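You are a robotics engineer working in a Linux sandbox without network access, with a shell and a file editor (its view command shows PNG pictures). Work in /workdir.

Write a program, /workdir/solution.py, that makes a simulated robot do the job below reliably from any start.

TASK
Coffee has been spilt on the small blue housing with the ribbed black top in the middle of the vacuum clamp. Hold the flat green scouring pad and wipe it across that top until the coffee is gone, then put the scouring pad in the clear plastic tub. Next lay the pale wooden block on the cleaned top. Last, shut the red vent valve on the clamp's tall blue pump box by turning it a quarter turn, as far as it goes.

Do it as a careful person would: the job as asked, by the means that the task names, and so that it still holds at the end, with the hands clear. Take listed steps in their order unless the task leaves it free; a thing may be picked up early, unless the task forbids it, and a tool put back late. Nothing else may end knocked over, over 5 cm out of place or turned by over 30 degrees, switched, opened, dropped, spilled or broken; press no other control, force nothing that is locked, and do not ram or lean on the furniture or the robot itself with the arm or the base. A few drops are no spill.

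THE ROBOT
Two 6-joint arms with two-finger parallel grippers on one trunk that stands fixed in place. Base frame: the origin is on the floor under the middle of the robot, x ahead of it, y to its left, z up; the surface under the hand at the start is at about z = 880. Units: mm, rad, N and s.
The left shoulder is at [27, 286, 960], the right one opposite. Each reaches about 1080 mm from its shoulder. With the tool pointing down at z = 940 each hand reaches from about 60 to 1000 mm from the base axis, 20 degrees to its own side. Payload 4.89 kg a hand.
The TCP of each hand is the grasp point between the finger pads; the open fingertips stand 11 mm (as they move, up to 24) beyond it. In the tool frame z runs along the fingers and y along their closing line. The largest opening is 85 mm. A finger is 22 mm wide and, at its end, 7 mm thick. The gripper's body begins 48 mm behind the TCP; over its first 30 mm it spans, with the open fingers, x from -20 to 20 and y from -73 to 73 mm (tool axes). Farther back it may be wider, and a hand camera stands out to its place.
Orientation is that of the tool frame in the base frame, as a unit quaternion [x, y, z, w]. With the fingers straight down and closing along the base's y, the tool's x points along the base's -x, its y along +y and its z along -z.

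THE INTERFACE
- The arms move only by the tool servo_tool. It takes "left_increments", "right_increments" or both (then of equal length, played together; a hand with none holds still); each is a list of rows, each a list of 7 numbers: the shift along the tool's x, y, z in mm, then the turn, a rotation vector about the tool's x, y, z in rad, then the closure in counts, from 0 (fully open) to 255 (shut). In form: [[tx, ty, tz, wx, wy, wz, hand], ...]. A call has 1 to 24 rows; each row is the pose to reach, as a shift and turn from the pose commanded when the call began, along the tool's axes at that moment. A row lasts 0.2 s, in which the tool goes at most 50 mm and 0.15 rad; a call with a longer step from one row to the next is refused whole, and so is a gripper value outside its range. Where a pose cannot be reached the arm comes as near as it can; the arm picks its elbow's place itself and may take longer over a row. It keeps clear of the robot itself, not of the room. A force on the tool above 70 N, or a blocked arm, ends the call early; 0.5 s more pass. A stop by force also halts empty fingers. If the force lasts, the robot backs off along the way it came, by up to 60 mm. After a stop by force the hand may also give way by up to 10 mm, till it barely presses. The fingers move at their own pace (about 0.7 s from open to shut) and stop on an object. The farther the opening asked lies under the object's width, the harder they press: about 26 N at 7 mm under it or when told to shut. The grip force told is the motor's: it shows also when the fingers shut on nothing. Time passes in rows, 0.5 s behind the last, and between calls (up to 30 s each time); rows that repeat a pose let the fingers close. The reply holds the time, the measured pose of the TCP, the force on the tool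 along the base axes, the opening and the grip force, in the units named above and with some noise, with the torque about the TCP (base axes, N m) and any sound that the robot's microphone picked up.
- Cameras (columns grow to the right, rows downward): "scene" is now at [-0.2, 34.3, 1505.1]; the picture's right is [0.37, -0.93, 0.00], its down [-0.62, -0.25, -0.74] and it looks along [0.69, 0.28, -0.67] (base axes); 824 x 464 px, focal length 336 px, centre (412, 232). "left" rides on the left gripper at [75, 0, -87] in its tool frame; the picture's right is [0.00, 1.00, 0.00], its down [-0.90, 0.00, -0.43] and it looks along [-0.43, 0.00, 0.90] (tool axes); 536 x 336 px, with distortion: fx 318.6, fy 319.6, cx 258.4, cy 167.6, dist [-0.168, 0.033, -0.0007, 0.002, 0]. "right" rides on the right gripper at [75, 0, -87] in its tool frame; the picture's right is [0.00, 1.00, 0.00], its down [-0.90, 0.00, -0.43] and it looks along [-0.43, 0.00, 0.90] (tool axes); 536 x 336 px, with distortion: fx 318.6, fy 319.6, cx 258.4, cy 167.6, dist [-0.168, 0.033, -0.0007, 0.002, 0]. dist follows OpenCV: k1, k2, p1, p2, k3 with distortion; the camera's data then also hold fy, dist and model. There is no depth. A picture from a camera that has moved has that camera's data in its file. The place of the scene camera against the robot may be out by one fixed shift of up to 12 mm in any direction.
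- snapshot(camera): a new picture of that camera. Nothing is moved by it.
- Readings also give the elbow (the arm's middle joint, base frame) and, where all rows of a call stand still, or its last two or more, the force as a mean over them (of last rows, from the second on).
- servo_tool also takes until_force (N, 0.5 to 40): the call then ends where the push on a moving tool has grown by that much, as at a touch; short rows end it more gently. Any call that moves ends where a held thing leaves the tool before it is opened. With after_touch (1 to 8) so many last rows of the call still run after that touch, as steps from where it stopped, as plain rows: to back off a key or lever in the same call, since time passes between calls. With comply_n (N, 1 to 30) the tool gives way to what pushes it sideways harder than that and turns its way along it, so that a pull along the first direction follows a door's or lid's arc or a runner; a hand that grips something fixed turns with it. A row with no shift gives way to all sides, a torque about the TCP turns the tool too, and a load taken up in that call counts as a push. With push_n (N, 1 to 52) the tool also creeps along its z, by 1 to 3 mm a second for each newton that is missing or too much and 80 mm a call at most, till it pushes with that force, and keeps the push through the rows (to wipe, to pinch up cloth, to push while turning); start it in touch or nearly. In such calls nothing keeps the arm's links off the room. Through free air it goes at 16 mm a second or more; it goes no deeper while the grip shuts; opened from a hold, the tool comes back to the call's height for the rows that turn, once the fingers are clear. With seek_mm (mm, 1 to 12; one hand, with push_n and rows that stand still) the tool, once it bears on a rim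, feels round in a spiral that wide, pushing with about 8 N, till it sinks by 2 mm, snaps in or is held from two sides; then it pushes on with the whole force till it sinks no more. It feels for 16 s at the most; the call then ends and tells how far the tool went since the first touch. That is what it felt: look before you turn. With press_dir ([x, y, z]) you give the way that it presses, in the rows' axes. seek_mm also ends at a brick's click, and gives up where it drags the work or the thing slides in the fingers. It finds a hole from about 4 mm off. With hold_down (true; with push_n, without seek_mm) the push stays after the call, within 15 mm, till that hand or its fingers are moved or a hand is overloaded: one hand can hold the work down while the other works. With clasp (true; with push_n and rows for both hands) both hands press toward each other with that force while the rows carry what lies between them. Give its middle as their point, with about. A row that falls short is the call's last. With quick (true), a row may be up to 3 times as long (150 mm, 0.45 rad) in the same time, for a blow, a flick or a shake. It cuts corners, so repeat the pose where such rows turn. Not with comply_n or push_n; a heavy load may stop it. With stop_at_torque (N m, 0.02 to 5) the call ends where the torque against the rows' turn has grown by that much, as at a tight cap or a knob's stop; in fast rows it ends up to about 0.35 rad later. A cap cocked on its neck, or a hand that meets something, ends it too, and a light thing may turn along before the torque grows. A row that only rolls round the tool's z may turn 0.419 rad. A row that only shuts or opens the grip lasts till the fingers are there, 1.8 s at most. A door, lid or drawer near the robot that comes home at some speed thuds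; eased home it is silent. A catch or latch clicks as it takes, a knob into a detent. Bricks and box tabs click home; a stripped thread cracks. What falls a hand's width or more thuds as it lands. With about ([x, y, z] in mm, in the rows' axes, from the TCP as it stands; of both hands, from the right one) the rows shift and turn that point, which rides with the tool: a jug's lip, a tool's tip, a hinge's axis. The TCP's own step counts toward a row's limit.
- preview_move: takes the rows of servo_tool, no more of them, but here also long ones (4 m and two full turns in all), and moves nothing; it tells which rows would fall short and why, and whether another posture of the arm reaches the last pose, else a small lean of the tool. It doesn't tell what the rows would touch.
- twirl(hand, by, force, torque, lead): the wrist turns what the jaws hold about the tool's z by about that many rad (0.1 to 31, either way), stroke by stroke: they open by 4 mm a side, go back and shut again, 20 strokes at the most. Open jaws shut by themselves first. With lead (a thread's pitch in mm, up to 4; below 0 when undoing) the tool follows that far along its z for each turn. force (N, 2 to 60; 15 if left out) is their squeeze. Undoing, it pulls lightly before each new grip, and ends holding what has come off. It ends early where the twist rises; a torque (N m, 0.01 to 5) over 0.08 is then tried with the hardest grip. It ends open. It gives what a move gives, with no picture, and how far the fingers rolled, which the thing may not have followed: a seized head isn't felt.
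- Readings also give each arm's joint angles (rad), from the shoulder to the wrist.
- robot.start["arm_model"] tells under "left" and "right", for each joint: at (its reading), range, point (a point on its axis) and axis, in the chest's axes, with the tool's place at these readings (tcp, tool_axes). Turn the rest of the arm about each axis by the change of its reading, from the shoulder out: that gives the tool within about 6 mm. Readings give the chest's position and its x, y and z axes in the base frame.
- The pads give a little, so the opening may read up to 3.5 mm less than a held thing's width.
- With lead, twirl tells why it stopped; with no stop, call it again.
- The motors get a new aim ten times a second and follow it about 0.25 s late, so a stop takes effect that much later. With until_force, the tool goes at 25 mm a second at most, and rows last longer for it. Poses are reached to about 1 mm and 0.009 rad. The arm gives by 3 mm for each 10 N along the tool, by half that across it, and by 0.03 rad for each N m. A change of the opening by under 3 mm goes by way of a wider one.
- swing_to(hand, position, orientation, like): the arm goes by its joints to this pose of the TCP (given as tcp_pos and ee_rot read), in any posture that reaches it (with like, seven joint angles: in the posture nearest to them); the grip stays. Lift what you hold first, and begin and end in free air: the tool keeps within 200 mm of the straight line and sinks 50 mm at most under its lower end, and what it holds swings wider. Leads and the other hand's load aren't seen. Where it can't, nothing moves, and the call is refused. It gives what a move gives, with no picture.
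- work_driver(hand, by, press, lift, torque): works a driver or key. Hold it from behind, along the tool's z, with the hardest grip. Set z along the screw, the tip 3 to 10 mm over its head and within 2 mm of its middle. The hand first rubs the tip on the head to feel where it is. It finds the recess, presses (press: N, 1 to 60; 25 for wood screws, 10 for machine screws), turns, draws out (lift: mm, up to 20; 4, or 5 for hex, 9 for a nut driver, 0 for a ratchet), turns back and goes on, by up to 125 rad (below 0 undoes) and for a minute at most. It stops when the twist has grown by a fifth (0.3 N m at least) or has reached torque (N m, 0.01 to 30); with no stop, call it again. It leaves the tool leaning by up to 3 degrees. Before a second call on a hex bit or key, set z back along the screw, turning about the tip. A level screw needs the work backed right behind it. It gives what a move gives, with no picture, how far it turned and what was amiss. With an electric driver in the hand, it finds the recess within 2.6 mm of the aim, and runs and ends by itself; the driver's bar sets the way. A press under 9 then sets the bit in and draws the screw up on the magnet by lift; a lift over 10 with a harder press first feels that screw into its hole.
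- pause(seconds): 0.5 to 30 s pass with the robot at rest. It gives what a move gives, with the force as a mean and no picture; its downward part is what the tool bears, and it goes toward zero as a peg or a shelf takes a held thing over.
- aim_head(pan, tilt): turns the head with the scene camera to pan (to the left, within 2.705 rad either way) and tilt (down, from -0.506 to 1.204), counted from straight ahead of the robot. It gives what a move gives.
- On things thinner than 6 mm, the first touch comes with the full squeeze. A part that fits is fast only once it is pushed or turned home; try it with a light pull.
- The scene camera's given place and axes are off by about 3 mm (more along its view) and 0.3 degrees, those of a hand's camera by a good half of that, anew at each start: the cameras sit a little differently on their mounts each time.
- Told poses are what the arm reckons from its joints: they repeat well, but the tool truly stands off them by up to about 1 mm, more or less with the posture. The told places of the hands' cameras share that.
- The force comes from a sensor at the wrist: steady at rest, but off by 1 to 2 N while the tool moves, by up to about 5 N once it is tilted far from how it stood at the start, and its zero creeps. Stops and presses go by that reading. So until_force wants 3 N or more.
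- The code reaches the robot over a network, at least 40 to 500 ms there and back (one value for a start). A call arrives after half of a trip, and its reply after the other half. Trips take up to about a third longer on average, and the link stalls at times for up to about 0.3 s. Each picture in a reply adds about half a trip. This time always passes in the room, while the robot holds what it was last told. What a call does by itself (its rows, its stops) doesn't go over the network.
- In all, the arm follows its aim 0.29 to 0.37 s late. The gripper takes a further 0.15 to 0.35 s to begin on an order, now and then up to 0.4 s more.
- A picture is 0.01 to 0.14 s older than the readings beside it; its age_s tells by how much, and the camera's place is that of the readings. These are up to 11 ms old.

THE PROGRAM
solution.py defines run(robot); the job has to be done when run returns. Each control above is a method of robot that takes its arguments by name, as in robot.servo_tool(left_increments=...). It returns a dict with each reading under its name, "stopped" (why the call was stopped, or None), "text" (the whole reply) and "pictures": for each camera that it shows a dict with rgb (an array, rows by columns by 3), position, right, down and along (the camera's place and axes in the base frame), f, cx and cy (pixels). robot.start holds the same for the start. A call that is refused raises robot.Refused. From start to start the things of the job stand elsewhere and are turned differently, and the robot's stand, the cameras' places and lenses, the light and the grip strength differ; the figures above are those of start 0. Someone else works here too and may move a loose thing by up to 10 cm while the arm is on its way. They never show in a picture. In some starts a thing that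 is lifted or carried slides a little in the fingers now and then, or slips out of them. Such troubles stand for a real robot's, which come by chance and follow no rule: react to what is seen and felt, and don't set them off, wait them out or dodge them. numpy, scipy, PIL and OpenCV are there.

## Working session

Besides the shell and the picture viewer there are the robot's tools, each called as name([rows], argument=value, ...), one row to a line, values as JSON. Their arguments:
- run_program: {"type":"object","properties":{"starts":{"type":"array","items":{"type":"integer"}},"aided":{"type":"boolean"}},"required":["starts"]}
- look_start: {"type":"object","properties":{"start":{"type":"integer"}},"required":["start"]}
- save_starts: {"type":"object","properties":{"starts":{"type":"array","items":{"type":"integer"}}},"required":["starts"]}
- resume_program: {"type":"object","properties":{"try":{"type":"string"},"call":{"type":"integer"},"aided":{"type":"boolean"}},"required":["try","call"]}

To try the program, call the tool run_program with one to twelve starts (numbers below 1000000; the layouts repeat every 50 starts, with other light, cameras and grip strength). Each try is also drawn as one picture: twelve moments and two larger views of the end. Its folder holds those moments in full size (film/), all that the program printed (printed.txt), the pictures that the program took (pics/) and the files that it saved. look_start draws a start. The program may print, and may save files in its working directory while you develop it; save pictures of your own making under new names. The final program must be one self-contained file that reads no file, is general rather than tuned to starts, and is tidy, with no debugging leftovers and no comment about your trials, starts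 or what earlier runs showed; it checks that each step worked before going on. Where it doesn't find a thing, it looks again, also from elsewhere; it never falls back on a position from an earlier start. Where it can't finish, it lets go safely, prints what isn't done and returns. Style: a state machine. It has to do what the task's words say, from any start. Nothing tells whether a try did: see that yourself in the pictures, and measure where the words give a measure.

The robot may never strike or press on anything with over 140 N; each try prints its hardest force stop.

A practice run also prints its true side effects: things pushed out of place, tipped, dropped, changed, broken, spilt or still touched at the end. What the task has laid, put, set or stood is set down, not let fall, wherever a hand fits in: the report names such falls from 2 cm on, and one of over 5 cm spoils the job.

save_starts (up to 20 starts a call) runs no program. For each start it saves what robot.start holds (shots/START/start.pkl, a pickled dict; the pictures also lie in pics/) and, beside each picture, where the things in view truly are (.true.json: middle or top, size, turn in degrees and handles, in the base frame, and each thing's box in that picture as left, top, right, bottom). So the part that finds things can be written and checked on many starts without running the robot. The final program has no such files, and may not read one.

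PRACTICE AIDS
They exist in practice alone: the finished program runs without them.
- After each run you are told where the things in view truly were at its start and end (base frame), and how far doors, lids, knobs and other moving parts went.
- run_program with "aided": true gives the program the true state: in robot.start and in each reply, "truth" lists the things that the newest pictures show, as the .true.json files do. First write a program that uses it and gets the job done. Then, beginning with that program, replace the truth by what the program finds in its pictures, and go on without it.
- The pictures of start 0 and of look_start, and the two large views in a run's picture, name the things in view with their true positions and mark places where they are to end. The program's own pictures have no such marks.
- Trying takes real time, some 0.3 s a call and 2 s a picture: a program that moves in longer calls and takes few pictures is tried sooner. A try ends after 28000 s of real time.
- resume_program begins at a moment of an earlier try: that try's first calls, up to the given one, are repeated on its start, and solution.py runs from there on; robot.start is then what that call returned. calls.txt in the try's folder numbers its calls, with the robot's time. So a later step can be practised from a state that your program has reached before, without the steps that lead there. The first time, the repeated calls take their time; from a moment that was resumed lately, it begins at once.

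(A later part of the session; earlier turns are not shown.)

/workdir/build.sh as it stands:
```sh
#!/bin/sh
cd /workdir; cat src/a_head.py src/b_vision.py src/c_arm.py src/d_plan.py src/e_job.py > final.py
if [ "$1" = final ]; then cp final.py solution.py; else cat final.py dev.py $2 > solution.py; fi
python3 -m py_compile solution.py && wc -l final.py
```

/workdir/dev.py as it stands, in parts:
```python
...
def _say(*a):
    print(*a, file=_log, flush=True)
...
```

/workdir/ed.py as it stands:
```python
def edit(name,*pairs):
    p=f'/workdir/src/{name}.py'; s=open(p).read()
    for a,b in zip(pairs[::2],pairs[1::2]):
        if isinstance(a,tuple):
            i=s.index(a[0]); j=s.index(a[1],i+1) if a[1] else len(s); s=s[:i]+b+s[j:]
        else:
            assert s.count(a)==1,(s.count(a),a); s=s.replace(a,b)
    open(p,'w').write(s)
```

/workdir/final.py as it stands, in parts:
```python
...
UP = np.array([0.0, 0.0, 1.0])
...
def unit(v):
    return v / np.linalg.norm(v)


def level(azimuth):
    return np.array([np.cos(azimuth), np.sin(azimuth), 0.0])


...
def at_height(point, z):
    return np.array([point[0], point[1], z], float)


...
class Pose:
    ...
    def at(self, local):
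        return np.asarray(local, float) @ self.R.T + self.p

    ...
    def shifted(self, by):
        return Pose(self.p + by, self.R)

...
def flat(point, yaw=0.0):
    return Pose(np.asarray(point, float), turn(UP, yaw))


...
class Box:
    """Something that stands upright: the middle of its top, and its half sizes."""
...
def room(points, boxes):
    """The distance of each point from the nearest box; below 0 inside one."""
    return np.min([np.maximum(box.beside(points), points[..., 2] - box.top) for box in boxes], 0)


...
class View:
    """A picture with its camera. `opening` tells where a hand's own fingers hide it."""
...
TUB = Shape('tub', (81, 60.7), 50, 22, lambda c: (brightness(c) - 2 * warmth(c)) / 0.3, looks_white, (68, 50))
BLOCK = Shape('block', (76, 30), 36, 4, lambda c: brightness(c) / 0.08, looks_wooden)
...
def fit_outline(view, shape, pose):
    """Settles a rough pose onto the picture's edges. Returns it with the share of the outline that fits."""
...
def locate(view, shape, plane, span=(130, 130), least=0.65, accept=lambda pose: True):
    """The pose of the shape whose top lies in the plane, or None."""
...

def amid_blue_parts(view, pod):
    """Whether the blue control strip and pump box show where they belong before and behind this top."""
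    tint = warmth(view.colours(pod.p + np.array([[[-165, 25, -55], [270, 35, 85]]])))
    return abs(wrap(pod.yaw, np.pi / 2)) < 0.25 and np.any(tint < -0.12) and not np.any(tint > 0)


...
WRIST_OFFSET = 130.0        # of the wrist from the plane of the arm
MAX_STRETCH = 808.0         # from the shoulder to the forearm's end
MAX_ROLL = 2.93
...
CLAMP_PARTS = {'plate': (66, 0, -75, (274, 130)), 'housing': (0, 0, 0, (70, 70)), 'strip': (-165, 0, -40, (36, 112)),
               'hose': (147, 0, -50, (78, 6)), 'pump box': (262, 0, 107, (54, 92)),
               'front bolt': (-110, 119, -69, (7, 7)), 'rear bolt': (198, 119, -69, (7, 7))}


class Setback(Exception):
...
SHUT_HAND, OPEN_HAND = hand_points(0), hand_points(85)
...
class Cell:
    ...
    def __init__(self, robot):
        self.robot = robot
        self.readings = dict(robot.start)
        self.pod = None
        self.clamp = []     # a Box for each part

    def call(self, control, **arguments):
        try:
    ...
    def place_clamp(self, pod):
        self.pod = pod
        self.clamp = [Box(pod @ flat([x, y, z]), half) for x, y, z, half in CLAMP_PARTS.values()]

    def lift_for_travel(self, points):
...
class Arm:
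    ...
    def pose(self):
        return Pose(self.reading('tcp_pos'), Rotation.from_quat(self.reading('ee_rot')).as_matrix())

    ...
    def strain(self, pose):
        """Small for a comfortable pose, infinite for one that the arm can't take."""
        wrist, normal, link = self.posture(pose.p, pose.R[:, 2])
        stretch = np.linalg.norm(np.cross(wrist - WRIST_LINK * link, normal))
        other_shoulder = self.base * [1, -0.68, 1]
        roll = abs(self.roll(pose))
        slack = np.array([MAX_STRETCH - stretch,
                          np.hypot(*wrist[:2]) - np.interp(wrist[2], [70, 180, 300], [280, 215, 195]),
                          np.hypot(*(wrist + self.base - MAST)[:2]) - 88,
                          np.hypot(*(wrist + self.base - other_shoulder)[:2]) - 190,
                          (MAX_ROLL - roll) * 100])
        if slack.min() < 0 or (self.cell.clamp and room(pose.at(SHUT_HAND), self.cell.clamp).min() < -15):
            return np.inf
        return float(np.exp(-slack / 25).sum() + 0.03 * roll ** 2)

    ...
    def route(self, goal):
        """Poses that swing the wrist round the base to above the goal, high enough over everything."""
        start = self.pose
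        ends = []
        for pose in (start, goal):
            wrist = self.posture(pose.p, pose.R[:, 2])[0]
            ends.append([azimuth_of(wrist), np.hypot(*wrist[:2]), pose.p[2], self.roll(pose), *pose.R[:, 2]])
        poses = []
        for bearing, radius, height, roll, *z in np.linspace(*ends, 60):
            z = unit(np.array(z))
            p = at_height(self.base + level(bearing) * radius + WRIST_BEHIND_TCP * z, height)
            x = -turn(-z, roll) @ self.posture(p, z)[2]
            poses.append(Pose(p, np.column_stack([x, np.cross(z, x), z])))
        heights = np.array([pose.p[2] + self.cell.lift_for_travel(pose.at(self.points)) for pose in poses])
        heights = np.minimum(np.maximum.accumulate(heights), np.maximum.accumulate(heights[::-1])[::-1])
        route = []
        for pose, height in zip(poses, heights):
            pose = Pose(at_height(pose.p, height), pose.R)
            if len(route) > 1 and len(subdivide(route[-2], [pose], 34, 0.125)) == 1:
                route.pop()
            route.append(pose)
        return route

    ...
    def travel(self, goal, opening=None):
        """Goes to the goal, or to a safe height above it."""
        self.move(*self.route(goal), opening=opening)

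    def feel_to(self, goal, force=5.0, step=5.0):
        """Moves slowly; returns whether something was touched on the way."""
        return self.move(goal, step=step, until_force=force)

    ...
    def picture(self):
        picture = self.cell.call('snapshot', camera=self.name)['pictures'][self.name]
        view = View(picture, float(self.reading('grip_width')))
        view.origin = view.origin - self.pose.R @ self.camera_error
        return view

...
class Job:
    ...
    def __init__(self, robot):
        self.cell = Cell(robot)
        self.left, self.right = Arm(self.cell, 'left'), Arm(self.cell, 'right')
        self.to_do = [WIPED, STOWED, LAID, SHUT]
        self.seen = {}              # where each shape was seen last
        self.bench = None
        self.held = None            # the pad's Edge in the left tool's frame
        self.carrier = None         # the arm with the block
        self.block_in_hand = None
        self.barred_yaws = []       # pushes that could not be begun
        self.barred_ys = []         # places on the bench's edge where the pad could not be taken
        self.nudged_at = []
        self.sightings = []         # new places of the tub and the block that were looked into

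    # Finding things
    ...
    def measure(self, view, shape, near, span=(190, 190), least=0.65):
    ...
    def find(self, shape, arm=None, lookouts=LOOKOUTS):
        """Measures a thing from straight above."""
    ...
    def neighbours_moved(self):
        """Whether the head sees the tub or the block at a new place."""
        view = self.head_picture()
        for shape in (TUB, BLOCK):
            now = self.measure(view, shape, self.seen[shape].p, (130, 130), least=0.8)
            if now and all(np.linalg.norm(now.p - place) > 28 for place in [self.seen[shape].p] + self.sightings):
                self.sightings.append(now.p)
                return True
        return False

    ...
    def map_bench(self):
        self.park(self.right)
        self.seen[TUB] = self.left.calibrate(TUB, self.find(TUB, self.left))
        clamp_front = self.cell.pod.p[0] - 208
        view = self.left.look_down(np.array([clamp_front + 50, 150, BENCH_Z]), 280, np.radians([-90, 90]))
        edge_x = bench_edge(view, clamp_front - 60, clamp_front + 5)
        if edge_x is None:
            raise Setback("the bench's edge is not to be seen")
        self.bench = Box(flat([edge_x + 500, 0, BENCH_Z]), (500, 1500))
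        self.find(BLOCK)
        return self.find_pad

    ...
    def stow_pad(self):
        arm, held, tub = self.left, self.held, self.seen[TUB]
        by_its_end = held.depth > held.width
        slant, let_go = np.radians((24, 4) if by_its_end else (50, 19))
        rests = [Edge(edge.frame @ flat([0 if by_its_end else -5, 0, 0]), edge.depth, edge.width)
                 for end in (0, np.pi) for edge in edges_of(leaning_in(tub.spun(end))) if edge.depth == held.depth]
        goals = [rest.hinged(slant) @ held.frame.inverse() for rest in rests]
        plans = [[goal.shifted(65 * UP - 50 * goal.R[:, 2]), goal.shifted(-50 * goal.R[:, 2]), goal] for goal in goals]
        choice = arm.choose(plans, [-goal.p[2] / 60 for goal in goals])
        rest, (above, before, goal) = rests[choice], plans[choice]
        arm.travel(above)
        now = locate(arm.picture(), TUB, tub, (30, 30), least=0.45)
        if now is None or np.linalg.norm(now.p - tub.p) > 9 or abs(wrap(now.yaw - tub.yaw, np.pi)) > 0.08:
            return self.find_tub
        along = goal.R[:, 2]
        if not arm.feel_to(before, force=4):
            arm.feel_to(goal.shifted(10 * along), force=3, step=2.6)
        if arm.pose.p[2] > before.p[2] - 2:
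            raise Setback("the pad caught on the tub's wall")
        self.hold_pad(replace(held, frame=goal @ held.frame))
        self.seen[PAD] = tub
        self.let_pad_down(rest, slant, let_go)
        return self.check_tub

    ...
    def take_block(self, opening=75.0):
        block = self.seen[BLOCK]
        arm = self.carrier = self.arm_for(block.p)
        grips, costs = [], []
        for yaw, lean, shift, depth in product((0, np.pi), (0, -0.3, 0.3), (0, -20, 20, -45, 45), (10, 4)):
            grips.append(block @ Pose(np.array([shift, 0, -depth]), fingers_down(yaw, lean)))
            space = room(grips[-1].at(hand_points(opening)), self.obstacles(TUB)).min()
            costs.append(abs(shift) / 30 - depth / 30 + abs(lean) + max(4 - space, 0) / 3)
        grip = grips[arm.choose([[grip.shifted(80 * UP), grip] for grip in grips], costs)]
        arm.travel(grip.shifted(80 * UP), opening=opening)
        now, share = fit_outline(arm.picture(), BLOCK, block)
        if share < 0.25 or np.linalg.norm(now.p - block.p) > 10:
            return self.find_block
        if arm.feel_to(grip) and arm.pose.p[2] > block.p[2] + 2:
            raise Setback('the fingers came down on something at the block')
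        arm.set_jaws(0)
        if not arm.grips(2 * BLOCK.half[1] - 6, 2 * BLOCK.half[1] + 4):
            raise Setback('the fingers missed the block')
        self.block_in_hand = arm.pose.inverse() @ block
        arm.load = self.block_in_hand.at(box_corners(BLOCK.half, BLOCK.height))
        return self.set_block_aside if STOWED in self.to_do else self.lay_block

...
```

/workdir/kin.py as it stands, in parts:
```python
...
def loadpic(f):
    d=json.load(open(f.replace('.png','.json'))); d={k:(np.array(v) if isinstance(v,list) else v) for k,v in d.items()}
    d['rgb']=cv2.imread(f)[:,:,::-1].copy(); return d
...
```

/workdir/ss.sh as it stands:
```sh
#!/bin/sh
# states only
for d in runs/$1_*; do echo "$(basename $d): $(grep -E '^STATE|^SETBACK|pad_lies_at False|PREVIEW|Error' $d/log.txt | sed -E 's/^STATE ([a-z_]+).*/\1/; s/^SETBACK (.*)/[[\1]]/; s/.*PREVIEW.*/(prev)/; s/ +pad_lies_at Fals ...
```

View /tmp/m.png

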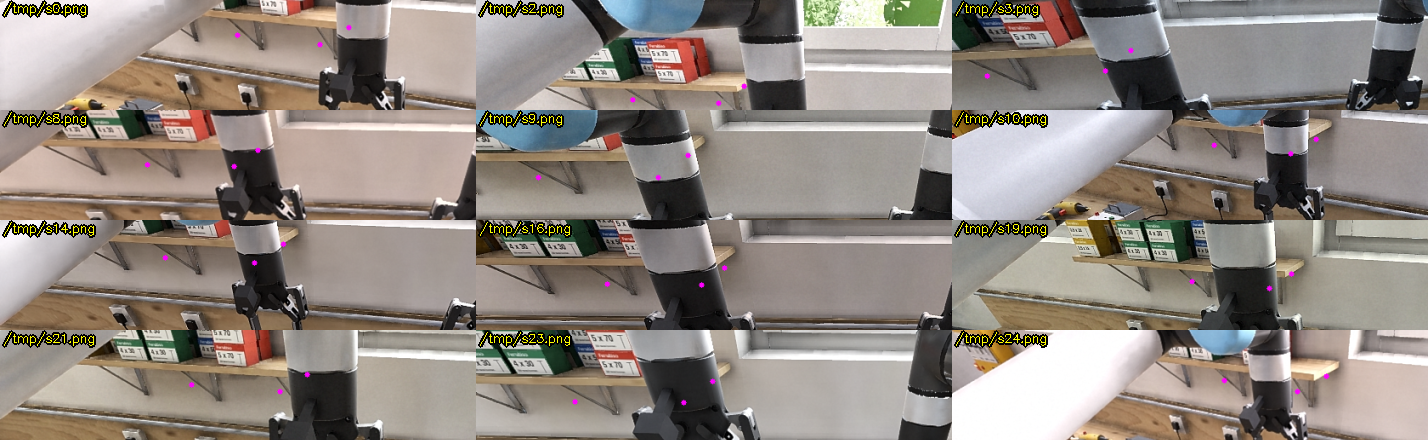

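```bash
cd /workdir && cat > /tmp/e.py <<'E'
import sys; sys.path.insert(0,'/workdir')
from ed import edit
edit('c_arm',
"MAX_STRETCH =","WRIST_ROOM = 78.0           # what the wrist's housings need around its middle\nMAX_STRETCH =",
"(198, 119, -69, (7, 7))}\n","(198, 119, -69, (7, 7))}\nFIXTURES = {'wall': (775, 0, 1500, (300, 2000)), 'shelves': (595, 1125, 1500, (300, 600))}\n",
"        self.clamp = []     # a Box for each part\n","        self.clamp = []     # a Box for each part\n        self.fixtures = []\n",
"        self.clamp = [Box(pod @ flat([x, y, z]), half) for x, y, z, half in CLAMP_PARTS.values()]\n",
"""        self.clamp, self.fixtures = ([Box(pod @ flat([x, y, z]), half) for x, y, z, half in parts.values()]
                                     for parts in (CLAMP_PARTS, FIXTURES))

    def wrist_slack(self, wrist):
        return room(wrist, self.fixtures) - WRIST_ROOM if self.fixtures else np.inf
""",
"                          (MAX_ROLL - roll) * 100])\n        if slack.min() < 0 or (self.cell.clamp and room(pose.at(SHUT_HAND), self.cell.clamp).min() < -15):",
"                          (MAX_ROLL - roll) * 100,\n                          self.cell.wrist_slack(wrist + self.base)])\n        boxes = self.cell.clamp + self.cell.fixtures\n        if slack.min() < 0 or (boxes and room(pose.at(SHUT_HAND), boxes).min() < -15):",
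"            z = unit(np.array(z))\n","            z = unit(np.array(z))\n            while self.cell.wrist_slack(self.base + level(bearing) * radius) < -3:\n                radius -= 3\n")
edit('e_job',
"self.measure(view, shape, self.seen[shape].p, (130, 130), least=0.8)","locate(view, shape, self.seen[shape], least=0.8)",
"        self.nudged_at = []\n","        self.nudged_at = []\n        self.tub_stayed = False     # whether a second look has just found the tub where it was\n",
("        now = locate(arm.picture(), TUB, tub","        if arm.pose.p[2] > before.p[2] - 2"),
'''        looked_again, self.tub_stayed = self.tub_stayed, False
        if not (looked_again or still_at(arm.picture(), TUB, tub)):
            return self.find_tub
        caught = arm.feel_to(before, force=4)
        if self.neighbours_moved():
            return self.find_tub
        if not caught:
            arm.feel_to(goal.shifted(10 * goal.R[:, 2]), force=3, step=2.6)
''',
'''        self.find(TUB, self.left)
        return self.stow_pad''','''        before = self.seen[TUB]
        self.tub_stayed = np.linalg.norm(self.find(TUB, self.left).p - before.p) < 8
        return self.stow_pad''',
("        arm.travel(grip.shifted(80 * UP), opening=opening)","        if arm.feel_to(grip) and"),
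'''        arm.travel(grip, opening=opening)
        arm.feel_to(grip.shifted(50 * UP))
        if not still_at(arm.picture(), BLOCK, block):
            return self.find_block
''')
edit('b_vision',
"def amid_blue_parts",'''def still_at(view, shape, pose):
    """Whether the part of the outline that is in view runs where it did."""
    now, share = fit_outline(view, shape, pose)
    return share > 0.3 and np.linalg.norm(now.p - pose.p) < 9


def amid_blue_parts''')
E
python3 /tmp/e.py && cat >> dev.py <<'E'
_still = still_at
def still_at(view, shape, pose):
    now, share = fit_outline(view, shape, pose); r = _still(view, shape, pose)
    _say('  still_at', shape.name, r, 'q%.2f' % share, (now.p - pose.p).round(1)); return r
E
./build.sh dev; cat > t8.py <<'E'
from final import *
from kin import loadpic
import glob,re
rng=np.random.default_rng(0)
for d in sorted(glob.glob('runs/02[23]*')):
    pics=[f for f in sorted(glob.glob(f'{d}/pics/*.png')) if '/000_' not in f]; n=0
    for l in open(d+'/log.txt'):
        if l.startswith('STATE'): s=l.split()[1]
        if 'snap' in l:
            n+=1
            if s=='stow_pad':
                m=re.search(r'tub \[(.*?)\] y(\S+)',l); c=flat(at_height(np.array(m.group(1).split(','),float),930),np.radians(float(m.group(2))))
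                v=View(loadpic(pics[n-1]),5); p,q=fit_outline(v,TUB,c)
                wrong=[c.shifted(level(rng.uniform(0,7))*rng.uniform(30,100)) for _ in range(40)]
                qs=[fit_outline(v,TUB,w)[1] for w in wrong]
                print(d[5:],round(q,2),(p.p-c.p).round(1)[:2],'false',sum(still_at(v,TUB,w) for w in wrong),np.percentile(qs,[50,90,100]).round(2)); break
E
python3 t8.py
```

```text
1453 final.py
022_start12 0.69 [-1.8 -3. ] false 1 [0.1  0.2  0.33]
022_start23 0.72 [-1.2 -1.3] false 1 [0.06 0.19 0.33]
022_start4 0.75 [-0.2  0.4] false 1 [0.06 0.16 0.33]
022_start6 0.72 [ 1.2 -3.1] false 0 [0.1  0.23 0.45]
023_start0 0.66 [-1.9 -2.2] false 0 [0.06 0.2  0.35]
023_start10 0.72 [ 0.1 -0.5] false 1 [0.09 0.21 0.41]
023_start11 0.72 [-1.1 -2.7] false 2 [0.08 0.21 0.43]
023_start13 0.66 [ 0.5 -0.5] false 1 [0.08 0.21 0.4 ]
023_start23 0.72 [-3.4 -2.3] false 5 [0.19 0.37 0.72]
023_start3 0.78 [-4.3  1.8] false 3 [0.11 0.33 0.48]
023_start5 0.69 [-2.   1.6] false 4 [0.09 0.24 0.39]
023_start8 0.81 [-3.6  0.9] false 5 [0.12 0.43 0.52]
```

```bash
cd /workdir && cat > /tmp/e.py <<'E'
import sys; sys.path.insert(0,'/workdir')
from ed import edit
edit('b_vision',"def still_at(view, shape, pose):","def still_at(view, shape, pose, least):","share > 0.3 and","share > least and")
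edit('e_job',"TUB, tub)):","TUB, tub, least=0.55)):","BLOCK, block):","BLOCK, block, least=0.3):")
E
python3 /tmp/e.py; sed -i 's/still_at(view, shape, pose):/still_at(view, shape, pose, least):/; s/_still(view, shape, pose)/_still(view, shape, pose, least)/' dev.py; ./build.sh dev
```

```text
1453 final.py
```

run_program(starts=[0,13], aided=true)

```text
start 0: the program ran to its end; ended at 265 s after 136 calls; force stops 0; side effects: none; picture: runs/025_start0/film.png
truly, at the start (base frame, mm): scouring pad middle [460.0, 170.0, 885.0], turned 171.0 degrees; plastic drip tub middle [365.0, 391.0, 905.0], turned -28.0 degrees; pine offcut middle [774.0, 148.0, 898.0], turned -127.0 degrees; vacuum clamp pod top [508.0, -160.0, 965.0], turned -90.0 degrees; vacuum clamp vent valve middle [773.0, -210.0, 1061.0], turned to 90.0 degrees (shut 0.0, open 90.0); vacuum clamp switch middle [333.0, -80.0, 916.0], slid to 0.0 (shut 0.0, open 14.0)
truly, at the end (base frame, mm): scouring pad middle [359.0, 395.0, 912.0], turned 156.0 degrees; plastic drip tub middle [367.0, 395.0, 905.0], turned -26.0 degrees; pine offcut middle [508.0, -160.0, 983.0], turned 0.0 degrees; vacuum clamp pod top [508.0, -160.0, 965.0], turned -90.0 degrees; vacuum clamp vent valve middle [773.0, -210.0, 1061.0], turned to -0.0 degrees (shut 0.0, open 90.0); bare fibreboard door middle [508.0, -674.0, 925.0], turned -88.0 degrees; bare fibreboard door middle [508.0, -672.0, 907.0], turned -89.0 degrees; bare fibreboard door middle [508.0, -670.0, 889.0], turned -90.0 degrees
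truly, parts that move: vacuum clamp vent valve turns from 0 (shut) to 90 (open) degrees: 90 at the start, 0 to 90 on the way, -0 at the end; vacuum clamp switch slides from 0 (shut) to 14 (open) mm: 0 at the start, 0 to 0 on the way, 0 at the end; cabinet hinge arm turns from 0 (shut) to 100 (open) degrees: -0 at the start, -0 to -0 on the way, -0 at the end; cabinet hinge arm turns from 0 (shut) to 100 (open) degrees: -0 at the start, -0 to -0 on the way, -0 at the end; cabinet hinge arm turns from 0 (shut) to 100 (open) degrees: -0 at the start, -0 to -0 on the way, -0 at the end; cabinet hinge arm turns from 0 (shut) to 100 (open) degrees: -0 at the start, -0 to -0 on the way, -0 at the end; cabinet hinge arm turns from 0 (shut) to 100 (open) degrees: -0 at the start, -0 to -0 on the way, -0 at the end; cabinet hinge arm turns from 0 (shut) to 100 (open) degrees: -0 at the start, -0 to -0 on the way, -0 at the end
The job is done.

start 13: the program ran to its end; ended at 227 s after 113 calls; force stops 0; side effects: none; picture: runs/025_start13/film.png
truly, at the start (base frame, mm): scouring pad middle [353.0, 120.0, 885.0], turned -28.0 degrees; plastic drip tub middle [434.0, 543.0, 905.0], turned 22.0 degrees; pine offcut middle [659.0, 100.0, 898.0], turned -45.0 degrees; vacuum clamp pod top [458.0, -210.0, 965.0], turned -90.0 degrees; vacuum clamp vent valve middle [723.0, -260.0, 1061.0], turned to 90.0 degrees (shut 0.0, open 90.0); vacuum clamp switch middle [283.0, -130.0, 916.0], slid to 0.0 (shut 0.0, open 14.0)
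truly, at the end (base frame, mm): scouring pad middle [429.0, 542.0, 912.0], turned 26.0 degrees; plastic drip tub middle [433.0, 547.0, 905.0], turned 24.0 degrees; pine offcut middle [459.0, -211.0, 983.0], turned 0.0 degrees; vacuum clamp pod top [458.0, -210.0, 965.0], turned -90.0 degrees; vacuum clamp vent valve middle [723.0, -260.0, 1061.0], turned to 0.0 degrees (shut 0.0, open 90.0); bare fibreboard door middle [458.0, -724.0, 925.0], turned -88.0 degrees; bare fibreboard door middle [458.0, -722.0, 907.0], turned -89.0 degrees; cabinet hinge arm middle [712.0, 299.0, 904.0], turned to -0.0 degrees (shut 0.0, open 100.0); bare fibreboard door middle [458.0, -720.0, 889.0], turned -90.0 degrees; cabinet hinge arm middle [712.0, 400.0, 904.0], turned to -0.0 degrees (shut 0.0, open 100.0)
truly, parts that move: vacuum clamp vent valve turns from 0 (shut) to 90 (open) degrees: 90 at the start, -0 to 90 on the way, 0 at the end; vacuum clamp switch slides from 0 (shut) to 14 (open) mm: 0 at the start, 0 to 0 on the way, 0 at the end; cabinet hinge arm turns from 0 (shut) to 100 (open) degrees: -0 at the start, -0 to -0 on the way, -0 at the end; cabinet hinge arm turns from 0 (shut) to 100 (open) degrees: -0 at the start, -0 to -0 on the way, -0 at the end; cabinet hinge arm turns from 0 (shut) to 100 (open) degrees: -0 at the start, -0 to -0 on the way, -0 at the end; cabinet hinge arm turns from 0 (shut) to 100 (open) degrees: -0 at the start, -0 to -0 on the way, -0 at the end; cabinet hinge arm turns from 0 (shut) to 100 (open) degrees: -0 at the start, -0 to -0 on the way, -0 at the end; cabinet hinge arm turns from 0 (shut) to 100 (open) degrees: -0 at the start, -0 to -0 on the way, -0 at the end
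The job is done.
```

```bash
cd /workdir && ./ss.sh 025; grep still_at runs/025*/log.txt
```

```text
025_start0: S (moved) S S T W TUB B check_block V clear_hands 
025_start13: S T W TUB B check_block V clear_hands 
runs/025_start0/log.txt:  still_at tub True q0.69 [-0.6 -2.2  0. ]
runs/025_start0/log.txt:  still_at block True q0.80 [-0.  -0.1  0. ]
runs/025_start13/log.txt:  still_at tub True q0.66 [ 1.1 -1.   0. ]
runs/025_start13/log.txt:  still_at block True q0.85 [ 0.5 -0.1  0. ]
```

```bash
cd /workdir && cat > /tmp/e.py <<'E'
import sys; sys.path.insert(0,'/workdir')
from ed import edit
edit('b_vision',"def still_at(view, shape, pose, least):","def still_at(view, shape, pose):","share > least and","share > 0.53 and")
edit('e_job',"TUB, tub, least=0.55)):","TUB, tub)):","BLOCK, block, least=0.3):","BLOCK, block):",
"        self.tub_stayed = False     # whether a second look has just found the tub where it was\n","        self.doubted = []           # places where a thing was not recognised from close by\n",
"""        looked_again, self.tub_stayed = self.tub_stayed, False
        if not (looked_again or still_at(arm.picture(), TUB, tub)):
""","        if self.seems_gone(arm, TUB):\n",
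'''        before = self.seen[TUB]
        self.tub_stayed = np.linalg.norm(self.find(TUB, self.left).p - before.p) < 8
''','''        self.find(TUB, self.left)
''',
"        if not still_at(arm.picture(), BLOCK, block):","        if self.seems_gone(arm, BLOCK):",
"    def neighbours_moved(self):",'''    def seems_gone(self, arm, shape):
        """A check from close by, where the hand hides much. It gives way to a second look from above."""
        pose = self.seen[shape]
        if is_among(pose.p, self.doubted, 8) or still_at(arm.picture(), shape, pose):
            return False
        self.doubted.append(pose.p)
        return True

    def neighbours_moved(self):''',
"if now and all(np.linalg.norm(now.p - place) > 28 for place in [self.seen[shape].p] + self.sightings):","if now and not is_among(now.p, [self.seen[shape].p] + self.sightings, 28):",
"if all(np.linalg.norm(nudge[2].p - place) > 12 for place in self.nudged_at)]","if not is_among(nudge[2].p, self.nudged_at, 12)]")
edit('a_head',"@dataclass\nclass Pose",'''def is_among(point, places, within):
    return any(np.linalg.norm(point - place) < within for place in places)


@dataclass
class Pose''')
E
python3 /tmp/e.py; sed -i 's/still_at(view, shape, pose, least):/still_at(view, shape, pose):/; s/_still(view, shape, pose, least)/_still(view, shape, pose)/' dev.py; ./build.sh dev
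```

```text
1463 final.py
```

run_program(starts=[14,15,16,17,18,19,20,21,22,24], aided=true)

```text
start 14: the program ran to its end; ended at 578 s after 281 calls; force stops 0; side effects: none; picture: runs/026_start14/film.png
truly, at the start (base frame, mm): scouring pad middle [360.0, 191.0, 885.0], turned 74.0 degrees; plastic drip tub middle [371.0, 413.0, 905.0], turned -74.0 degrees; pine offcut middle [543.0, 212.0, 898.0], turned 21.0 degrees; vacuum clamp pod top [458.0, -160.0, 965.0], turned -90.0 degrees; vacuum clamp vent valve middle [723.0, -210.0, 1061.0], turned to 90.0 degrees (shut 0.0, open 90.0); vacuum clamp switch middle [283.0, -80.0, 916.0], slid to 0.0 (shut 0.0, open 14.0); cabinet hinge arm middle [712.0, 349.0, 904.0], turned to -0.0 degrees (shut 0.0, open 100.0); cabinet hinge middle [711.0, 384.0, 891.0], turned -90.0 degrees; cabinet hinge arm middle [712.0, 450.0, 904.0], turned to -0.0 degrees (shut 0.0, open 100.0)
truly, at the end (base frame, mm): scouring pad middle [376.0, 395.0, 914.0], turned -74.0 degrees; plastic drip tub middle [371.0, 415.0, 905.0], turned -74.0 degrees; pine offcut middle [458.0, -161.0, 983.0], turned 0.0 degrees; vacuum clamp pod top [458.0, -160.0, 965.0], turned -90.0 degrees; vacuum clamp vent valve middle [723.0, -210.0, 1061.0], turned to -0.0 degrees (shut 0.0, open 90.0); bare fibreboard door middle [458.0, -674.0, 925.0], turned -88.0 degrees; bare fibreboard door middle [458.0, -672.0, 907.0], turned -89.0 degrees; bare fibreboard door middle [458.0, -670.0, 889.0], turned -90.0 degrees; cabinet hinge arm middle [712.0, 349.0, 904.0], turned to -0.0 degrees (shut 0.0, open 100.0)
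truly, parts that move: vacuum clamp vent valve turns from 0 (shut) to 90 (open) degrees: 90 at the start, -0 to 90 on the way, -0 at the end; vacuum clamp switch slides from 0 (shut) to 14 (open) mm: 0 at the start, 0 to 0 on the way, 0 at the end; cabinet hinge arm turns from 0 (shut) to 100 (open) degrees: -0 at the start, -0 to -0 on the way, -0 at the end; cabinet hinge arm turns from 0 (shut) to 100 (open) degrees: -0 at the start, -0 to -0 on the way, -0 at the end; cabinet hinge arm turns from 0 (shut) to 100 (open) degrees: -0 at the start, -0 to -0 on the way, -0 at the end; cabinet hinge arm turns from 0 (shut) to 100 (open) degrees: -0 at the start, -0 to -0 on the way, -0 at the end; cabinet hinge arm turns from 0 (shut) to 100 (open) degrees: -0 at the start, -0 to -0 on the way, -0 at the end; cabinet hinge arm turns from 0 (shut) to 100 (open) degrees: -0 at the start, -0 to -0 on the way, -0 at the end
stow_pad: it slipped out of the left hand
stow_pad: it slipped out of the left hand
The job is done.

start 15: the program ran to its end; ended at 282 s after 138 calls; force stops 0; side effects: none; picture: runs/026_start15/film.png
truly, at the start (base frame, mm): scouring pad middle [393.0, 240.0, 885.0], turned -26.0 degrees; plastic drip tub middle [512.0, 436.0, 905.0], turned 0.0 degrees; pine offcut middle [651.0, 49.0, 898.0], turned -7.0 degrees; vacuum clamp pod top [558.0, -210.0, 965.0], turned -90.0 degrees; vacuum clamp vent valve middle [823.0, -260.0, 1061.0], turned to 90.0 degrees (shut 0.0, open 90.0); vacuum clamp switch middle [383.0, -130.0, 916.0], slid to 0.0 (shut 0.0, open 14.0)
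truly, at the end (base frame, mm): scouring pad middle [502.0, 439.0, 913.0], turned 4.0 degrees; plastic drip tub middle [513.0, 442.0, 905.0], turned 1.0 degrees; pine offcut middle [556.0, -210.0, 983.0], turned 0.0 degrees; vacuum clamp pod top [558.0, -210.0, 965.0], turned -90.0 degrees; vacuum clamp vent valve middle [823.0, -260.0, 1061.0], turned to -0.0 degrees (shut 0.0, open 90.0); bare fibreboard door middle [558.0, -724.0, 925.0], turned -88.0 degrees
truly, parts that move: vacuum clamp vent valve turns from 0 (shut) to 90 (open) degrees: 90 at the start, -0 to 90 on the way, -0 at the end; vacuum clamp switch slides from 0 (shut) to 14 (open) mm: 0 at the start, 0 to 0 on the way, 0 at the end; cabinet hinge arm turns from 0 (shut) to 100 (open) degrees: -0 at the start, -0 to -0 on the way, -0 at the end; cabinet hinge arm turns from 0 (shut) to 100 (open) degrees: -0 at the start, -0 to -0 on the way, -0 at the end; cabinet hinge arm turns from 0 (shut) to 100 (open) degrees: -0 at the start, -0 to -0 on the way, -0 at the end; cabinet hinge arm turns from 0 (shut) to 100 (open) degrees: -0 at the start, -0 to -0 on the way, -0 at the end; cabinet hinge arm turns from 0 (shut) to 100 (open) degrees: -0 at the start, -0 to -0 on the way, -0 at the end; cabinet hinge arm turns from 0 (shut) to 100 (open) degrees: -0 at the start, -0 to -0 on the way, -0 at the end
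lay_block: it slipped out of the left hand
The job is done.

start 16: the program ran to its end; ended at 313 s after 150 calls; force stops 0; side effects: none; picture: runs/026_start16/film.png
truly, at the start (base frame, mm): scouring pad middle [396.0, 33.0, 885.0], turned -87.0 degrees; plastic drip tub middle [408.0, 398.0, 905.0], turned 68.0 degrees; pine offcut middle [615.0, 144.0, 898.0], turned -151.0 degrees; vacuum clamp pod top [558.0, -210.0, 965.0], turned -90.0 degrees; vacuum clamp vent valve middle [823.0, -260.0, 1061.0], turned to 90.0 degrees (shut 0.0, open 90.0); vacuum clamp switch middle [383.0, -130.0, 916.0], slid to 0.0 (shut 0.0, open 14.0)
truly, at the end (base frame, mm): scouring pad middle [404.0, 389.0, 912.0], turned 73.0 degrees; plastic drip tub middle [404.0, 400.0, 905.0], turned 70.0 degrees; pine offcut middle [558.0, -209.0, 983.0], turned -180.0 degrees; vacuum clamp pod top [558.0, -210.0, 965.0], turned -90.0 degrees; vacuum clamp vent valve middle [823.0, -260.0, 1061.0], turned to 0.0 degrees (shut 0.0, open 90.0); bare fibreboard door middle [558.0, -724.0, 925.0], turned -88.0 degrees
truly, parts that move: vacuum clamp vent valve turns from 0 (shut) to 90 (open) degrees: 90 at the start, -0 to 90 on the way, 0 at the end; vacuum clamp switch slides from 0 (shut) to 14 (open) mm: 0 at the start, 0 to 0 on the way, 0 at the end; cabinet hinge arm turns from 0 (shut) to 100 (open) degrees: -0 at the start, -0 to -0 on the way, -0 at the end; cabinet hinge arm turns from 0 (shut) to 100 (open) degrees: -0 at the start, -0 to -0 on the way, -0 at the end; cabinet hinge arm turns from 0 (shut) to 100 (open) degrees: -0 at the start, -0 to -0 on the way, -0 at the end; cabinet hinge arm turns from 0 (shut) to 100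 (open) degrees: -0 at the start, -0 to -0 on the way, -0 at the end; cabinet hinge arm turns from 0 (shut) to 100 (open) degrees: -0 at the start, -0 to -0 on the way, -0 at the end; cabinet hinge arm turns from 0 (shut) to 100 (open) degrees: -0 at the start, -0 to -0 on the way, -0 at the end
The job is done.

start 17: the program ran to its end; ended at 229 s after 109 calls; force stops 0; side effects: none; picture: runs/026_start17/film.png
truly, at the start (base frame, mm): scouring pad middle [270.0, 92.0, 885.0], turned 90.0 degrees; plastic drip tub middle [495.0, 362.0, 905.0], turned -11.0 degrees; pine offcut middle [431.0, 110.0, 898.0], turned 51.0 degrees; vacuum clamp pod top [458.0, -260.0, 965.0], turned -90.0 degrees; vacuum clamp vent valve middle [723.0, -310.0, 1061.0], turned to 90.0 degrees (shut 0.0, open 90.0); vacuum clamp switch middle [283.0, -180.0, 916.0], slid to 0.0 (shut 0.0, open 14.0)
truly, at the end (base frame, mm): scouring pad middle [504.0, 360.0, 912.0], turned 165.0 degrees; plastic drip tub middle [496.0, 365.0, 905.0], turned -12.0 degrees; pine offcut middle [458.0, -259.0, 983.0], turned 0.0 degrees; vacuum clamp pod top [458.0, -260.0, 965.0], turned -90.0 degrees; vacuum clamp vent valve middle [723.0, -310.0, 1061.0], turned to 0.0 degrees (shut 0.0, open 90.0); cabinet hinge arm middle [712.0, 350.0, 904.0], turned to -0.0 degrees (shut 0.0, open 100.0); bare fibreboard door middle [458.0, -774.0, 925.0], turned -88.0 degrees; cabinet hinge arm middle [712.0, 249.0, 904.0], turned to -0.0 degrees (shut 0.0, open 100.0)
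truly, parts that move: vacuum clamp vent valve turns from 0 (shut) to 90 (open) degrees: 90 at the start, -0 to 90 on the way, 0 at the end; vacuum clamp switch slides from 0 (shut) to 14 (open) mm: 0 at the start, 0 to 0 on the way, 0 at the end; cabinet hinge arm turns from 0 (shut) to 100 (open) degrees: -0 at the start, -0 to -0 on the way, -0 at the end; cabinet hinge arm turns from 0 (shut) to 100 (open) degrees: -0 at the start, -0 to -0 on the way, -0 at the end; cabinet hinge arm turns from 0 (shut) to 100 (open) degrees: -0 at the start, -0 to -0 on the way, -0 at the end; cabinet hinge arm turns from 0 (shut) to 100 (open) degrees: -0 at the start, -0 to -0 on the way, -0 at the end; cabinet hinge arm turns from 0 (shut) to 100 (open) degrees: -0 at the start, -0 to -0 on the way, -0 at the end; cabinet hinge arm turns from 0 (shut) to 100 (open) degrees: -0 at the start, -0 to -0 on the way, -0 at the end
The job is done.

start 18: the program ran to its end; ended at 251 s after 111 calls; force stops 0; side effects: none; picture: runs/026_start18/film.png
truly, at the start (base frame, mm): scouring pad middle [475.0, 64.0, 885.0], turned 178.0 degrees; plastic drip tub middle [520.0, 557.0, 905.0], turned 8.0 degrees; pine offcut middle [491.0, 284.0, 898.0], turned -3.0 degrees; vacuum clamp pod top [508.0, -210.0, 965.0], turned -90.0 degrees; vacuum clamp vent valve middle [773.0, -260.0, 1061.0], turned to 90.0 degrees (shut 0.0, open 90.0); vacuum clamp switch middle [333.0, -130.0, 916.0], slid to 0.0 (shut 0.0, open 14.0)
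truly, at the end (base frame, mm): scouring pad middle [500.0, 553.0, 914.0], turned -171.0 degrees; plastic drip tub middle [522.0, 557.0, 905.0], turned 8.0 degrees; pine offcut middle [507.0, -209.0, 983.0], turned 0.0 degrees; vacuum clamp pod top [508.0, -210.0, 965.0], turned -90.0 degrees; vacuum clamp vent valve middle [773.0, -260.0, 1061.0], turned to -0.0 degrees (shut 0.0, open 90.0); bare fibreboard door middle [508.0, -724.0, 925.0], turned -88.0 degrees; bare fibreboard door middle [508.0, -722.0, 907.0], turned -89.0 degrees
truly, parts that move: vacuum clamp vent valve turns from 0 (shut) to 90 (open) degrees: 90 at the start, -0 to 90 on the way, -0 at the end; vacuum clamp switch slides from 0 (shut) to 14 (open) mm: 0 at the start, 0 to 0 on the way, 0 at the end; cabinet hinge arm turns from 0 (shut) to 100 (open) degrees: -0 at the start, -0 to -0 on the way, -0 at the end; cabinet hinge arm turns from 0 (shut) to 100 (open) degrees: -0 at the start, -0 to -0 on the way, -0 at the end; cabinet hinge arm turns from 0 (shut) to 100 (open) degrees: -0 at the start, -0 to -0 on the way, -0 at the end; cabinet hinge arm turns from 0 (shut) to 100 (open) degrees: -0 at the start, -0 to -0 on the way, -0 at the end; cabinet hinge arm turns from 0 (shut) to 100 (open) degrees: -0 at the start, -0 to -0 on the way, -0 at the end; cabinet hinge arm turns from 0 (shut) to 100 (open) degrees: -0 at the start, -0 to -0 on the way, -0 at the end
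The job is done.

start 19: the program ran to its end; ended at 249 s after 111 calls; force stops 0; side effects: none; picture: runs/026_start19/film.png
truly, at the start (base frame, mm): scouring pad middle [399.0, 164.0, 885.0], turned 34.0 degrees; plastic drip tub middle [492.0, 574.0, 905.0], turned 114.0 degrees; pine offcut middle [660.0, 37.0, 898.0], turned -14.0 degrees; vacuum clamp pod top [558.0, -210.0, 965.0], turned -90.0 degrees; vacuum clamp vent valve middle [823.0, -260.0, 1061.0], turned to 90.0 degrees (shut 0.0, open 90.0); vacuum clamp switch middle [383.0, -130.0, 916.0], slid to 0.0 (shut 0.0, open 14.0)
truly, at the end (base frame, mm): scouring pad middle [497.0, 559.0, 913.0], turned 114.0 degrees; plastic drip tub middle [491.0, 576.0, 905.0], turned 115.0 degrees; pine offcut middle [557.0, -210.0, 983.0], turned 0.0 degrees; vacuum clamp pod top [558.0, -210.0, 965.0], turned -90.0 degrees; vacuum clamp vent valve middle [823.0, -260.0, 1061.0], turned to -0.0 degrees (shut 0.0, open 90.0); bare fibreboard door middle [558.0, -724.0, 925.0], turned -88.0 degrees
truly, parts that move: vacuum clamp vent valve turns from 0 (shut) to 90 (open) degrees: 90 at the start, -0 to 90 on the way, -0 at the end; vacuum clamp switch slides from 0 (shut) to 14 (open) mm: 0 at the start, 0 to 0 on the way, 0 at the end; cabinet hinge arm turns from 0 (shut) to 100 (open) degrees: -0 at the start, -0 to -0 on the way, -0 at the end; cabinet hinge arm turns from 0 (shut) to 100 (open) degrees: -0 at the start, -0 to -0 on the way, -0 at the end; cabinet hinge arm turns from 0 (shut) to 100 (open) degrees: -0 at the start, -0 to -0 on the way, -0 at the end; cabinet hinge arm turns from 0 (shut) to 100 (open) degrees: -0 at the start, -0 to -0 on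 the way, -0 at the end; cabinet hinge arm turns from 0 (shut) to 100 (open) degrees: -0 at the start, -0 to -0 on the way, -0 at the end; cabinet hinge arm turns from 0 (shut) to 100 (open) degrees: -0 at the start, -0 to -0 on the way, -0 at the end
The job is done.

start 20: the program ran to its end; ended at 314 s after 183 calls; force stops 0; side effects: none; picture: runs/026_start20/film.png
truly, at the start (base frame, mm): scouring pad middle [292.0, 253.0, 884.0], turned 126.0 degrees; plastic drip tub middle [486.0, 526.0, 905.0], turned 170.0 degrees; pine offcut middle [552.0, 119.0, 898.0], turned 143.0 degrees; vacuum clamp pod top [458.0, -160.0, 965.0], turned -90.0 degrees; vacuum clamp vent valve middle [723.0, -210.0, 1061.0], turned to 90.0 degrees (shut 0.0, open 90.0); vacuum clamp switch middle [283.0, -80.0, 916.0], slid to 0.0 (shut 0.0, open 14.0); cabinet hinge arm middle [712.0, 349.0, 904.0], turned to -0.0 degrees (shut 0.0, open 100.0)
truly, at the end (base frame, mm): scouring pad middle [673.0, 205.0, 884.0], turned 0.0 degrees; plastic drip tub middle [486.0, 526.0, 905.0], turned 170.0 degrees; pine offcut middle [552.0, 119.0, 898.0], turned 143.0 degrees; vacuum clamp pod top [458.0, -160.0, 965.0], turned -90.0 degrees; vacuum clamp vent valve middle [723.0, -210.0, 1061.0], turned to 90.0 degrees (shut 0.0, open 90.0); bare fibreboard door middle [458.0, -674.0, 925.0], turned -88.0 degrees; bare fibreboard door middle [458.0, -672.0, 907.0], turned -89.0 degrees; bare fibreboard door middle [458.0, -670.0, 889.0], turned -90.0 degrees; cabinet hinge arm middle [712.0, 349.0, 904.0], turned to -0.0 degrees (shut 0.0, open 100.0)
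truly, parts that move: vacuum clamp vent valve turns from 0 (shut) to 90 (open) degrees: 90 at the start, 90 to 90 on the way, 90 at the end; vacuum clamp switch slides from 0 (shut) to 14 (open) mm: 0 at the start, 0 to 0 on the way, 0 at the end; cabinet hinge arm turns from 0 (shut) to 100 (open) degrees: -0 at the start, -0 to -0 on the way, -0 at the end; cabinet hinge arm turns from 0 (shut) to 100 (open) degrees: -0 at the start, -0 to -0 on the way, -0 at the end; cabinet hinge arm turns from 0 (shut) to 100 (open) degrees: -0 at the start, -0 to -0 on the way, -0 at the end; cabinet hinge arm turns from 0 (shut) to 100 (open) degrees: -0 at the start, -0 to -0 on the way, -0 at the end; cabinet hinge arm turns from 0 (shut) to 100 (open) degrees: -0 at the start, -0 to -0 on the way, -0 at the end; cabinet hinge arm turns from 0 (shut) to 100 (open) degrees: -0 at the start, -0 to -0 on the way, -0 at the end
stow_pad: it slipped out of the left hand
stow_pad: the left arm finds no way there
stow_pad: the left arm finds no way there
stow_pad: the left arm finds no way there
stow_pad: the left arm finds no way there
Not done: putting the pad in the tub, laying the block on the top, shutting the vent valve

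start 21: the program ran to its end; ended at 229 s after 115 calls; force stops 0; side effects: none; picture: runs/026_start21/film.png
truly, at the start (base frame, mm): scouring pad middle [580.0, 71.0, 885.0], turned 90.0 degrees; plastic drip tub middle [575.0, 379.0, 905.0], turned -46.0 degrees; pine offcut middle [826.0, 124.0, 898.0], turned 112.0 degrees; vacuum clamp pod top [558.0, -160.0, 965.0], turned -90.0 degrees; vacuum clamp vent valve middle [823.0, -210.0, 1061.0], turned to 90.0 degrees (shut 0.0, open 90.0); vacuum clamp switch middle [383.0, -80.0, 916.0], slid to 0.0 (shut 0.0, open 14.0)
truly, at the end (base frame, mm): scouring pad middle [581.0, 372.0, 912.0], turned 130.0 degrees; plastic drip tub middle [578.0, 381.0, 905.0], turned -47.0 degrees; pine offcut middle [557.0, -161.0, 983.0], turned -180.0 degrees; vacuum clamp pod top [558.0, -160.0, 965.0], turned -90.0 degrees; vacuum clamp vent valve middle [823.0, -210.0, 1061.0], turned to 0.0 degrees (shut 0.0, open 90.0); bare fibreboard door middle [558.0, -674.0, 925.0], turned -88.0 degrees; bare fibreboard door middle [558.0, -672.0, 907.0], turned -89.0 degrees
truly, parts that move: vacuum clamp vent valve turns from 0 (shut) to 90 (open) degrees: 90 at the start, -0 to 90 on the way, 0 at the end; vacuum clamp switch slides from 0 (shut) to 14 (open) mm: 0 at the start, 0 to 0 on the way, 0 at the end; cabinet hinge arm turns from 0 (shut) to 100 (open) degrees: -0 at the start, -0 to -0 on the way, -0 at the end; cabinet hinge arm turns from 0 (shut) to 100 (open) degrees: -0 at the start, -0 to -0 on the way, -0 at the end; cabinet hinge arm turns from 0 (shut) to 100 (open) degrees: -0 at the start, -0 to -0 on the way, -0 at the end; cabinet hinge arm turns from 0 (shut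) to 100 (open) degrees: -0 at the start, -0 to -0 on the way, -0 at the end; cabinet hinge arm turns from 0 (shut) to 100 (open) degrees: -0 at the start, -0 to -0 on the way, -0 at the end; cabinet hinge arm turns from 0 (shut) to 100 (open) degrees: -0 at the start, -0 to -0 on the way, -0 at the end
The job is done.

start 22: the program ran to its end; ended at 525 s after 268 calls; force stops 0; side effects: none; picture: runs/026_start22/film.png
truly, at the start (base frame, mm): scouring pad middle [439.0, 262.0, 885.0], turned 104.0 degrees; plastic drip tub middle [322.0, 463.0, 905.0], turned 44.0 degrees; pine offcut middle [689.0, 137.0, 898.0], turned -111.0 degrees; vacuum clamp pod top [458.0, -160.0, 965.0], turned -90.0 degrees; vacuum clamp vent valve middle [723.0, -210.0, 1061.0], turned to 90.0 degrees (shut 0.0, open 90.0); vacuum clamp switch middle [283.0, -80.0, 916.0], slid to 0.0 (shut 0.0, open 14.0)
truly, at the end (base frame, mm): scouring pad middle [322.0, 466.0, 911.0], turned -136.0 degrees; plastic drip tub middle [318.0, 461.0, 905.0], turned 43.0 degrees; pine offcut middle [459.0, -161.0, 983.0], turned 180.0 degrees; vacuum clamp pod top [458.0, -160.0, 965.0], turned -90.0 degrees; vacuum clamp vent valve middle [723.0, -210.0, 1061.0], turned to -0.0 degrees (shut 0.0, open 90.0); bare fibreboard door middle [458.0, -674.0, 925.0], turned -88.0 degrees; bare fibreboard door middle [458.0, -672.0, 907.0], turned -89.0 degrees; bare fibreboard door middle [458.0, -670.0, 889.0], turned -90.0 degrees; cabinet hinge arm middle [712.0, 349.0, 904.0], turned to -0.0 degrees (shut 0.0, open 100.0)
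truly, parts that move: vacuum clamp vent valve turns from 0 (shut) to 90 (open) degrees: 90 at the start, -0 to 90 on the way, -0 at the end; vacuum clamp switch slides from 0 (shut) to 14 (open) mm: 0 at the start, 0 to 0 on the way, 0 at the end; cabinet hinge arm turns from 0 (shut) to 100 (open) degrees: -0 at the start, -0 to -0 on the way, -0 at the end; cabinet hinge arm turns from 0 (shut) to 100 (open) degrees: -0 at the start, -0 to -0 on the way, -0 at the end; cabinet hinge arm turns from 0 (shut) to 100 (open) degrees: -0 at the start, -0 to -0 on the way, -0 at the end; cabinet hinge arm turns from 0 (shut) to 100 (open) degrees: -0 at the start, -0 to -0 on the way, -0 at the end; cabinet hinge arm turns from 0 (shut) to 100 (open) degrees: -0 at the start, -0 to -0 on the way, -0 at the end; cabinet hinge arm turns from 0 (shut) to 100 (open) degrees: -0 at the start, -0 to -0 on the way, -0 at the end
stow_pad: it slipped out of the left hand
lay_block: it slipped out of the left hand
lay_block: it slipped out of the left hand
The job is done.

start 24: the program ran to its end; ended at 252 s after 124 calls; force stops 0; side effects: none; picture: runs/026_start24/film.png
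truly, at the start (base frame, mm): scouring pad middle [337.0, 377.0, 885.0], turned -71.0 degrees; plastic drip tub middle [517.0, 648.0, 905.0], turned -64.0 degrees; pine offcut middle [626.0, 146.0, 898.0], turned -154.0 degrees; vacuum clamp pod top [458.0, -160.0, 965.0], turned -90.0 degrees; vacuum clamp vent valve middle [723.0, -210.0, 1061.0], turned to 90.0 degrees (shut 0.0, open 90.0); vacuum clamp switch middle [283.0, -80.0, 916.0], slid to 0.0 (shut 0.0, open 14.0); cabinet hinge arm middle [712.0, 349.0, 904.0], turned to -0.0 degrees (shut 0.0, open 100.0); cabinet hinge middle [711.0, 384.0, 891.0], turned -90.0 degrees; cabinet hinge arm middle [712.0, 450.0, 904.0], turned to -0.0 degrees (shut 0.0, open 100.0); screw box middle [798.0, 590.0, 1367.0], turned -93.0 degrees
truly, at the end (base frame, mm): scouring pad middle [522.0, 647.0, 907.0], turned -65.0 degrees; plastic drip tub middle [521.0, 650.0, 905.0], turned -65.0 degrees; pine offcut middle [458.0, -160.0, 983.0], turned 180.0 degrees; vacuum clamp pod top [458.0, -160.0, 965.0], turned -90.0 degrees; vacuum clamp vent valve middle [723.0, -210.0, 1061.0], turned to 0.0 degrees (shut 0.0, open 90.0); bare fibreboard door middle [458.0, -674.0, 925.0], turned -88.0 degrees; bare fibreboard door middle [458.0, -672.0, 907.0], turned -89.0 degrees; bare fibreboard door middle [458.0, -670.0, 889.0], turned -90.0 degrees; cabinet hinge arm middle [712.0, 349.0, 904.0], turned to -0.0 degrees (shut 0.0, open 100.0)
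truly, parts that move: vacuum clamp vent valve turns from 0 (shut) to 90 (open) degrees: 90 at the start, 0 to 90 on the way, 0 at the end; vacuum clamp switch slides from 0 (shut) to 14 (open) mm: 0 at the start, 0 to 0 on the way, 0 at the end; cabinet hinge arm turns from 0 (shut) to 100 (open) degrees: -0 at the start, -0 to -0 on the way, -0 at the end; cabinet hinge arm turns from 0 (shut) to 100 (open) degrees: -0 at the start, -0 to -0 on the way, -0 at the end; cabinet hinge arm turns from 0 (shut) to 100 (open) degrees: -0 at the start, -0 to -0 on the way, -0 at the end; cabinet hinge arm turns from 0 (shut) to 100 (open) degrees: -0 at the start, -0 to -0 on the way, -0 at the end; cabinet hinge arm turns from 0 (shut) to 100 (open) degrees: -0 at the start, -0 to -0 on the way, -0 at the end; cabinet hinge arm turns from 0 (shut) to 100 (open) degrees: -0 at the start, -0 to -0 on the way, -0 at the end
The job is done.
```

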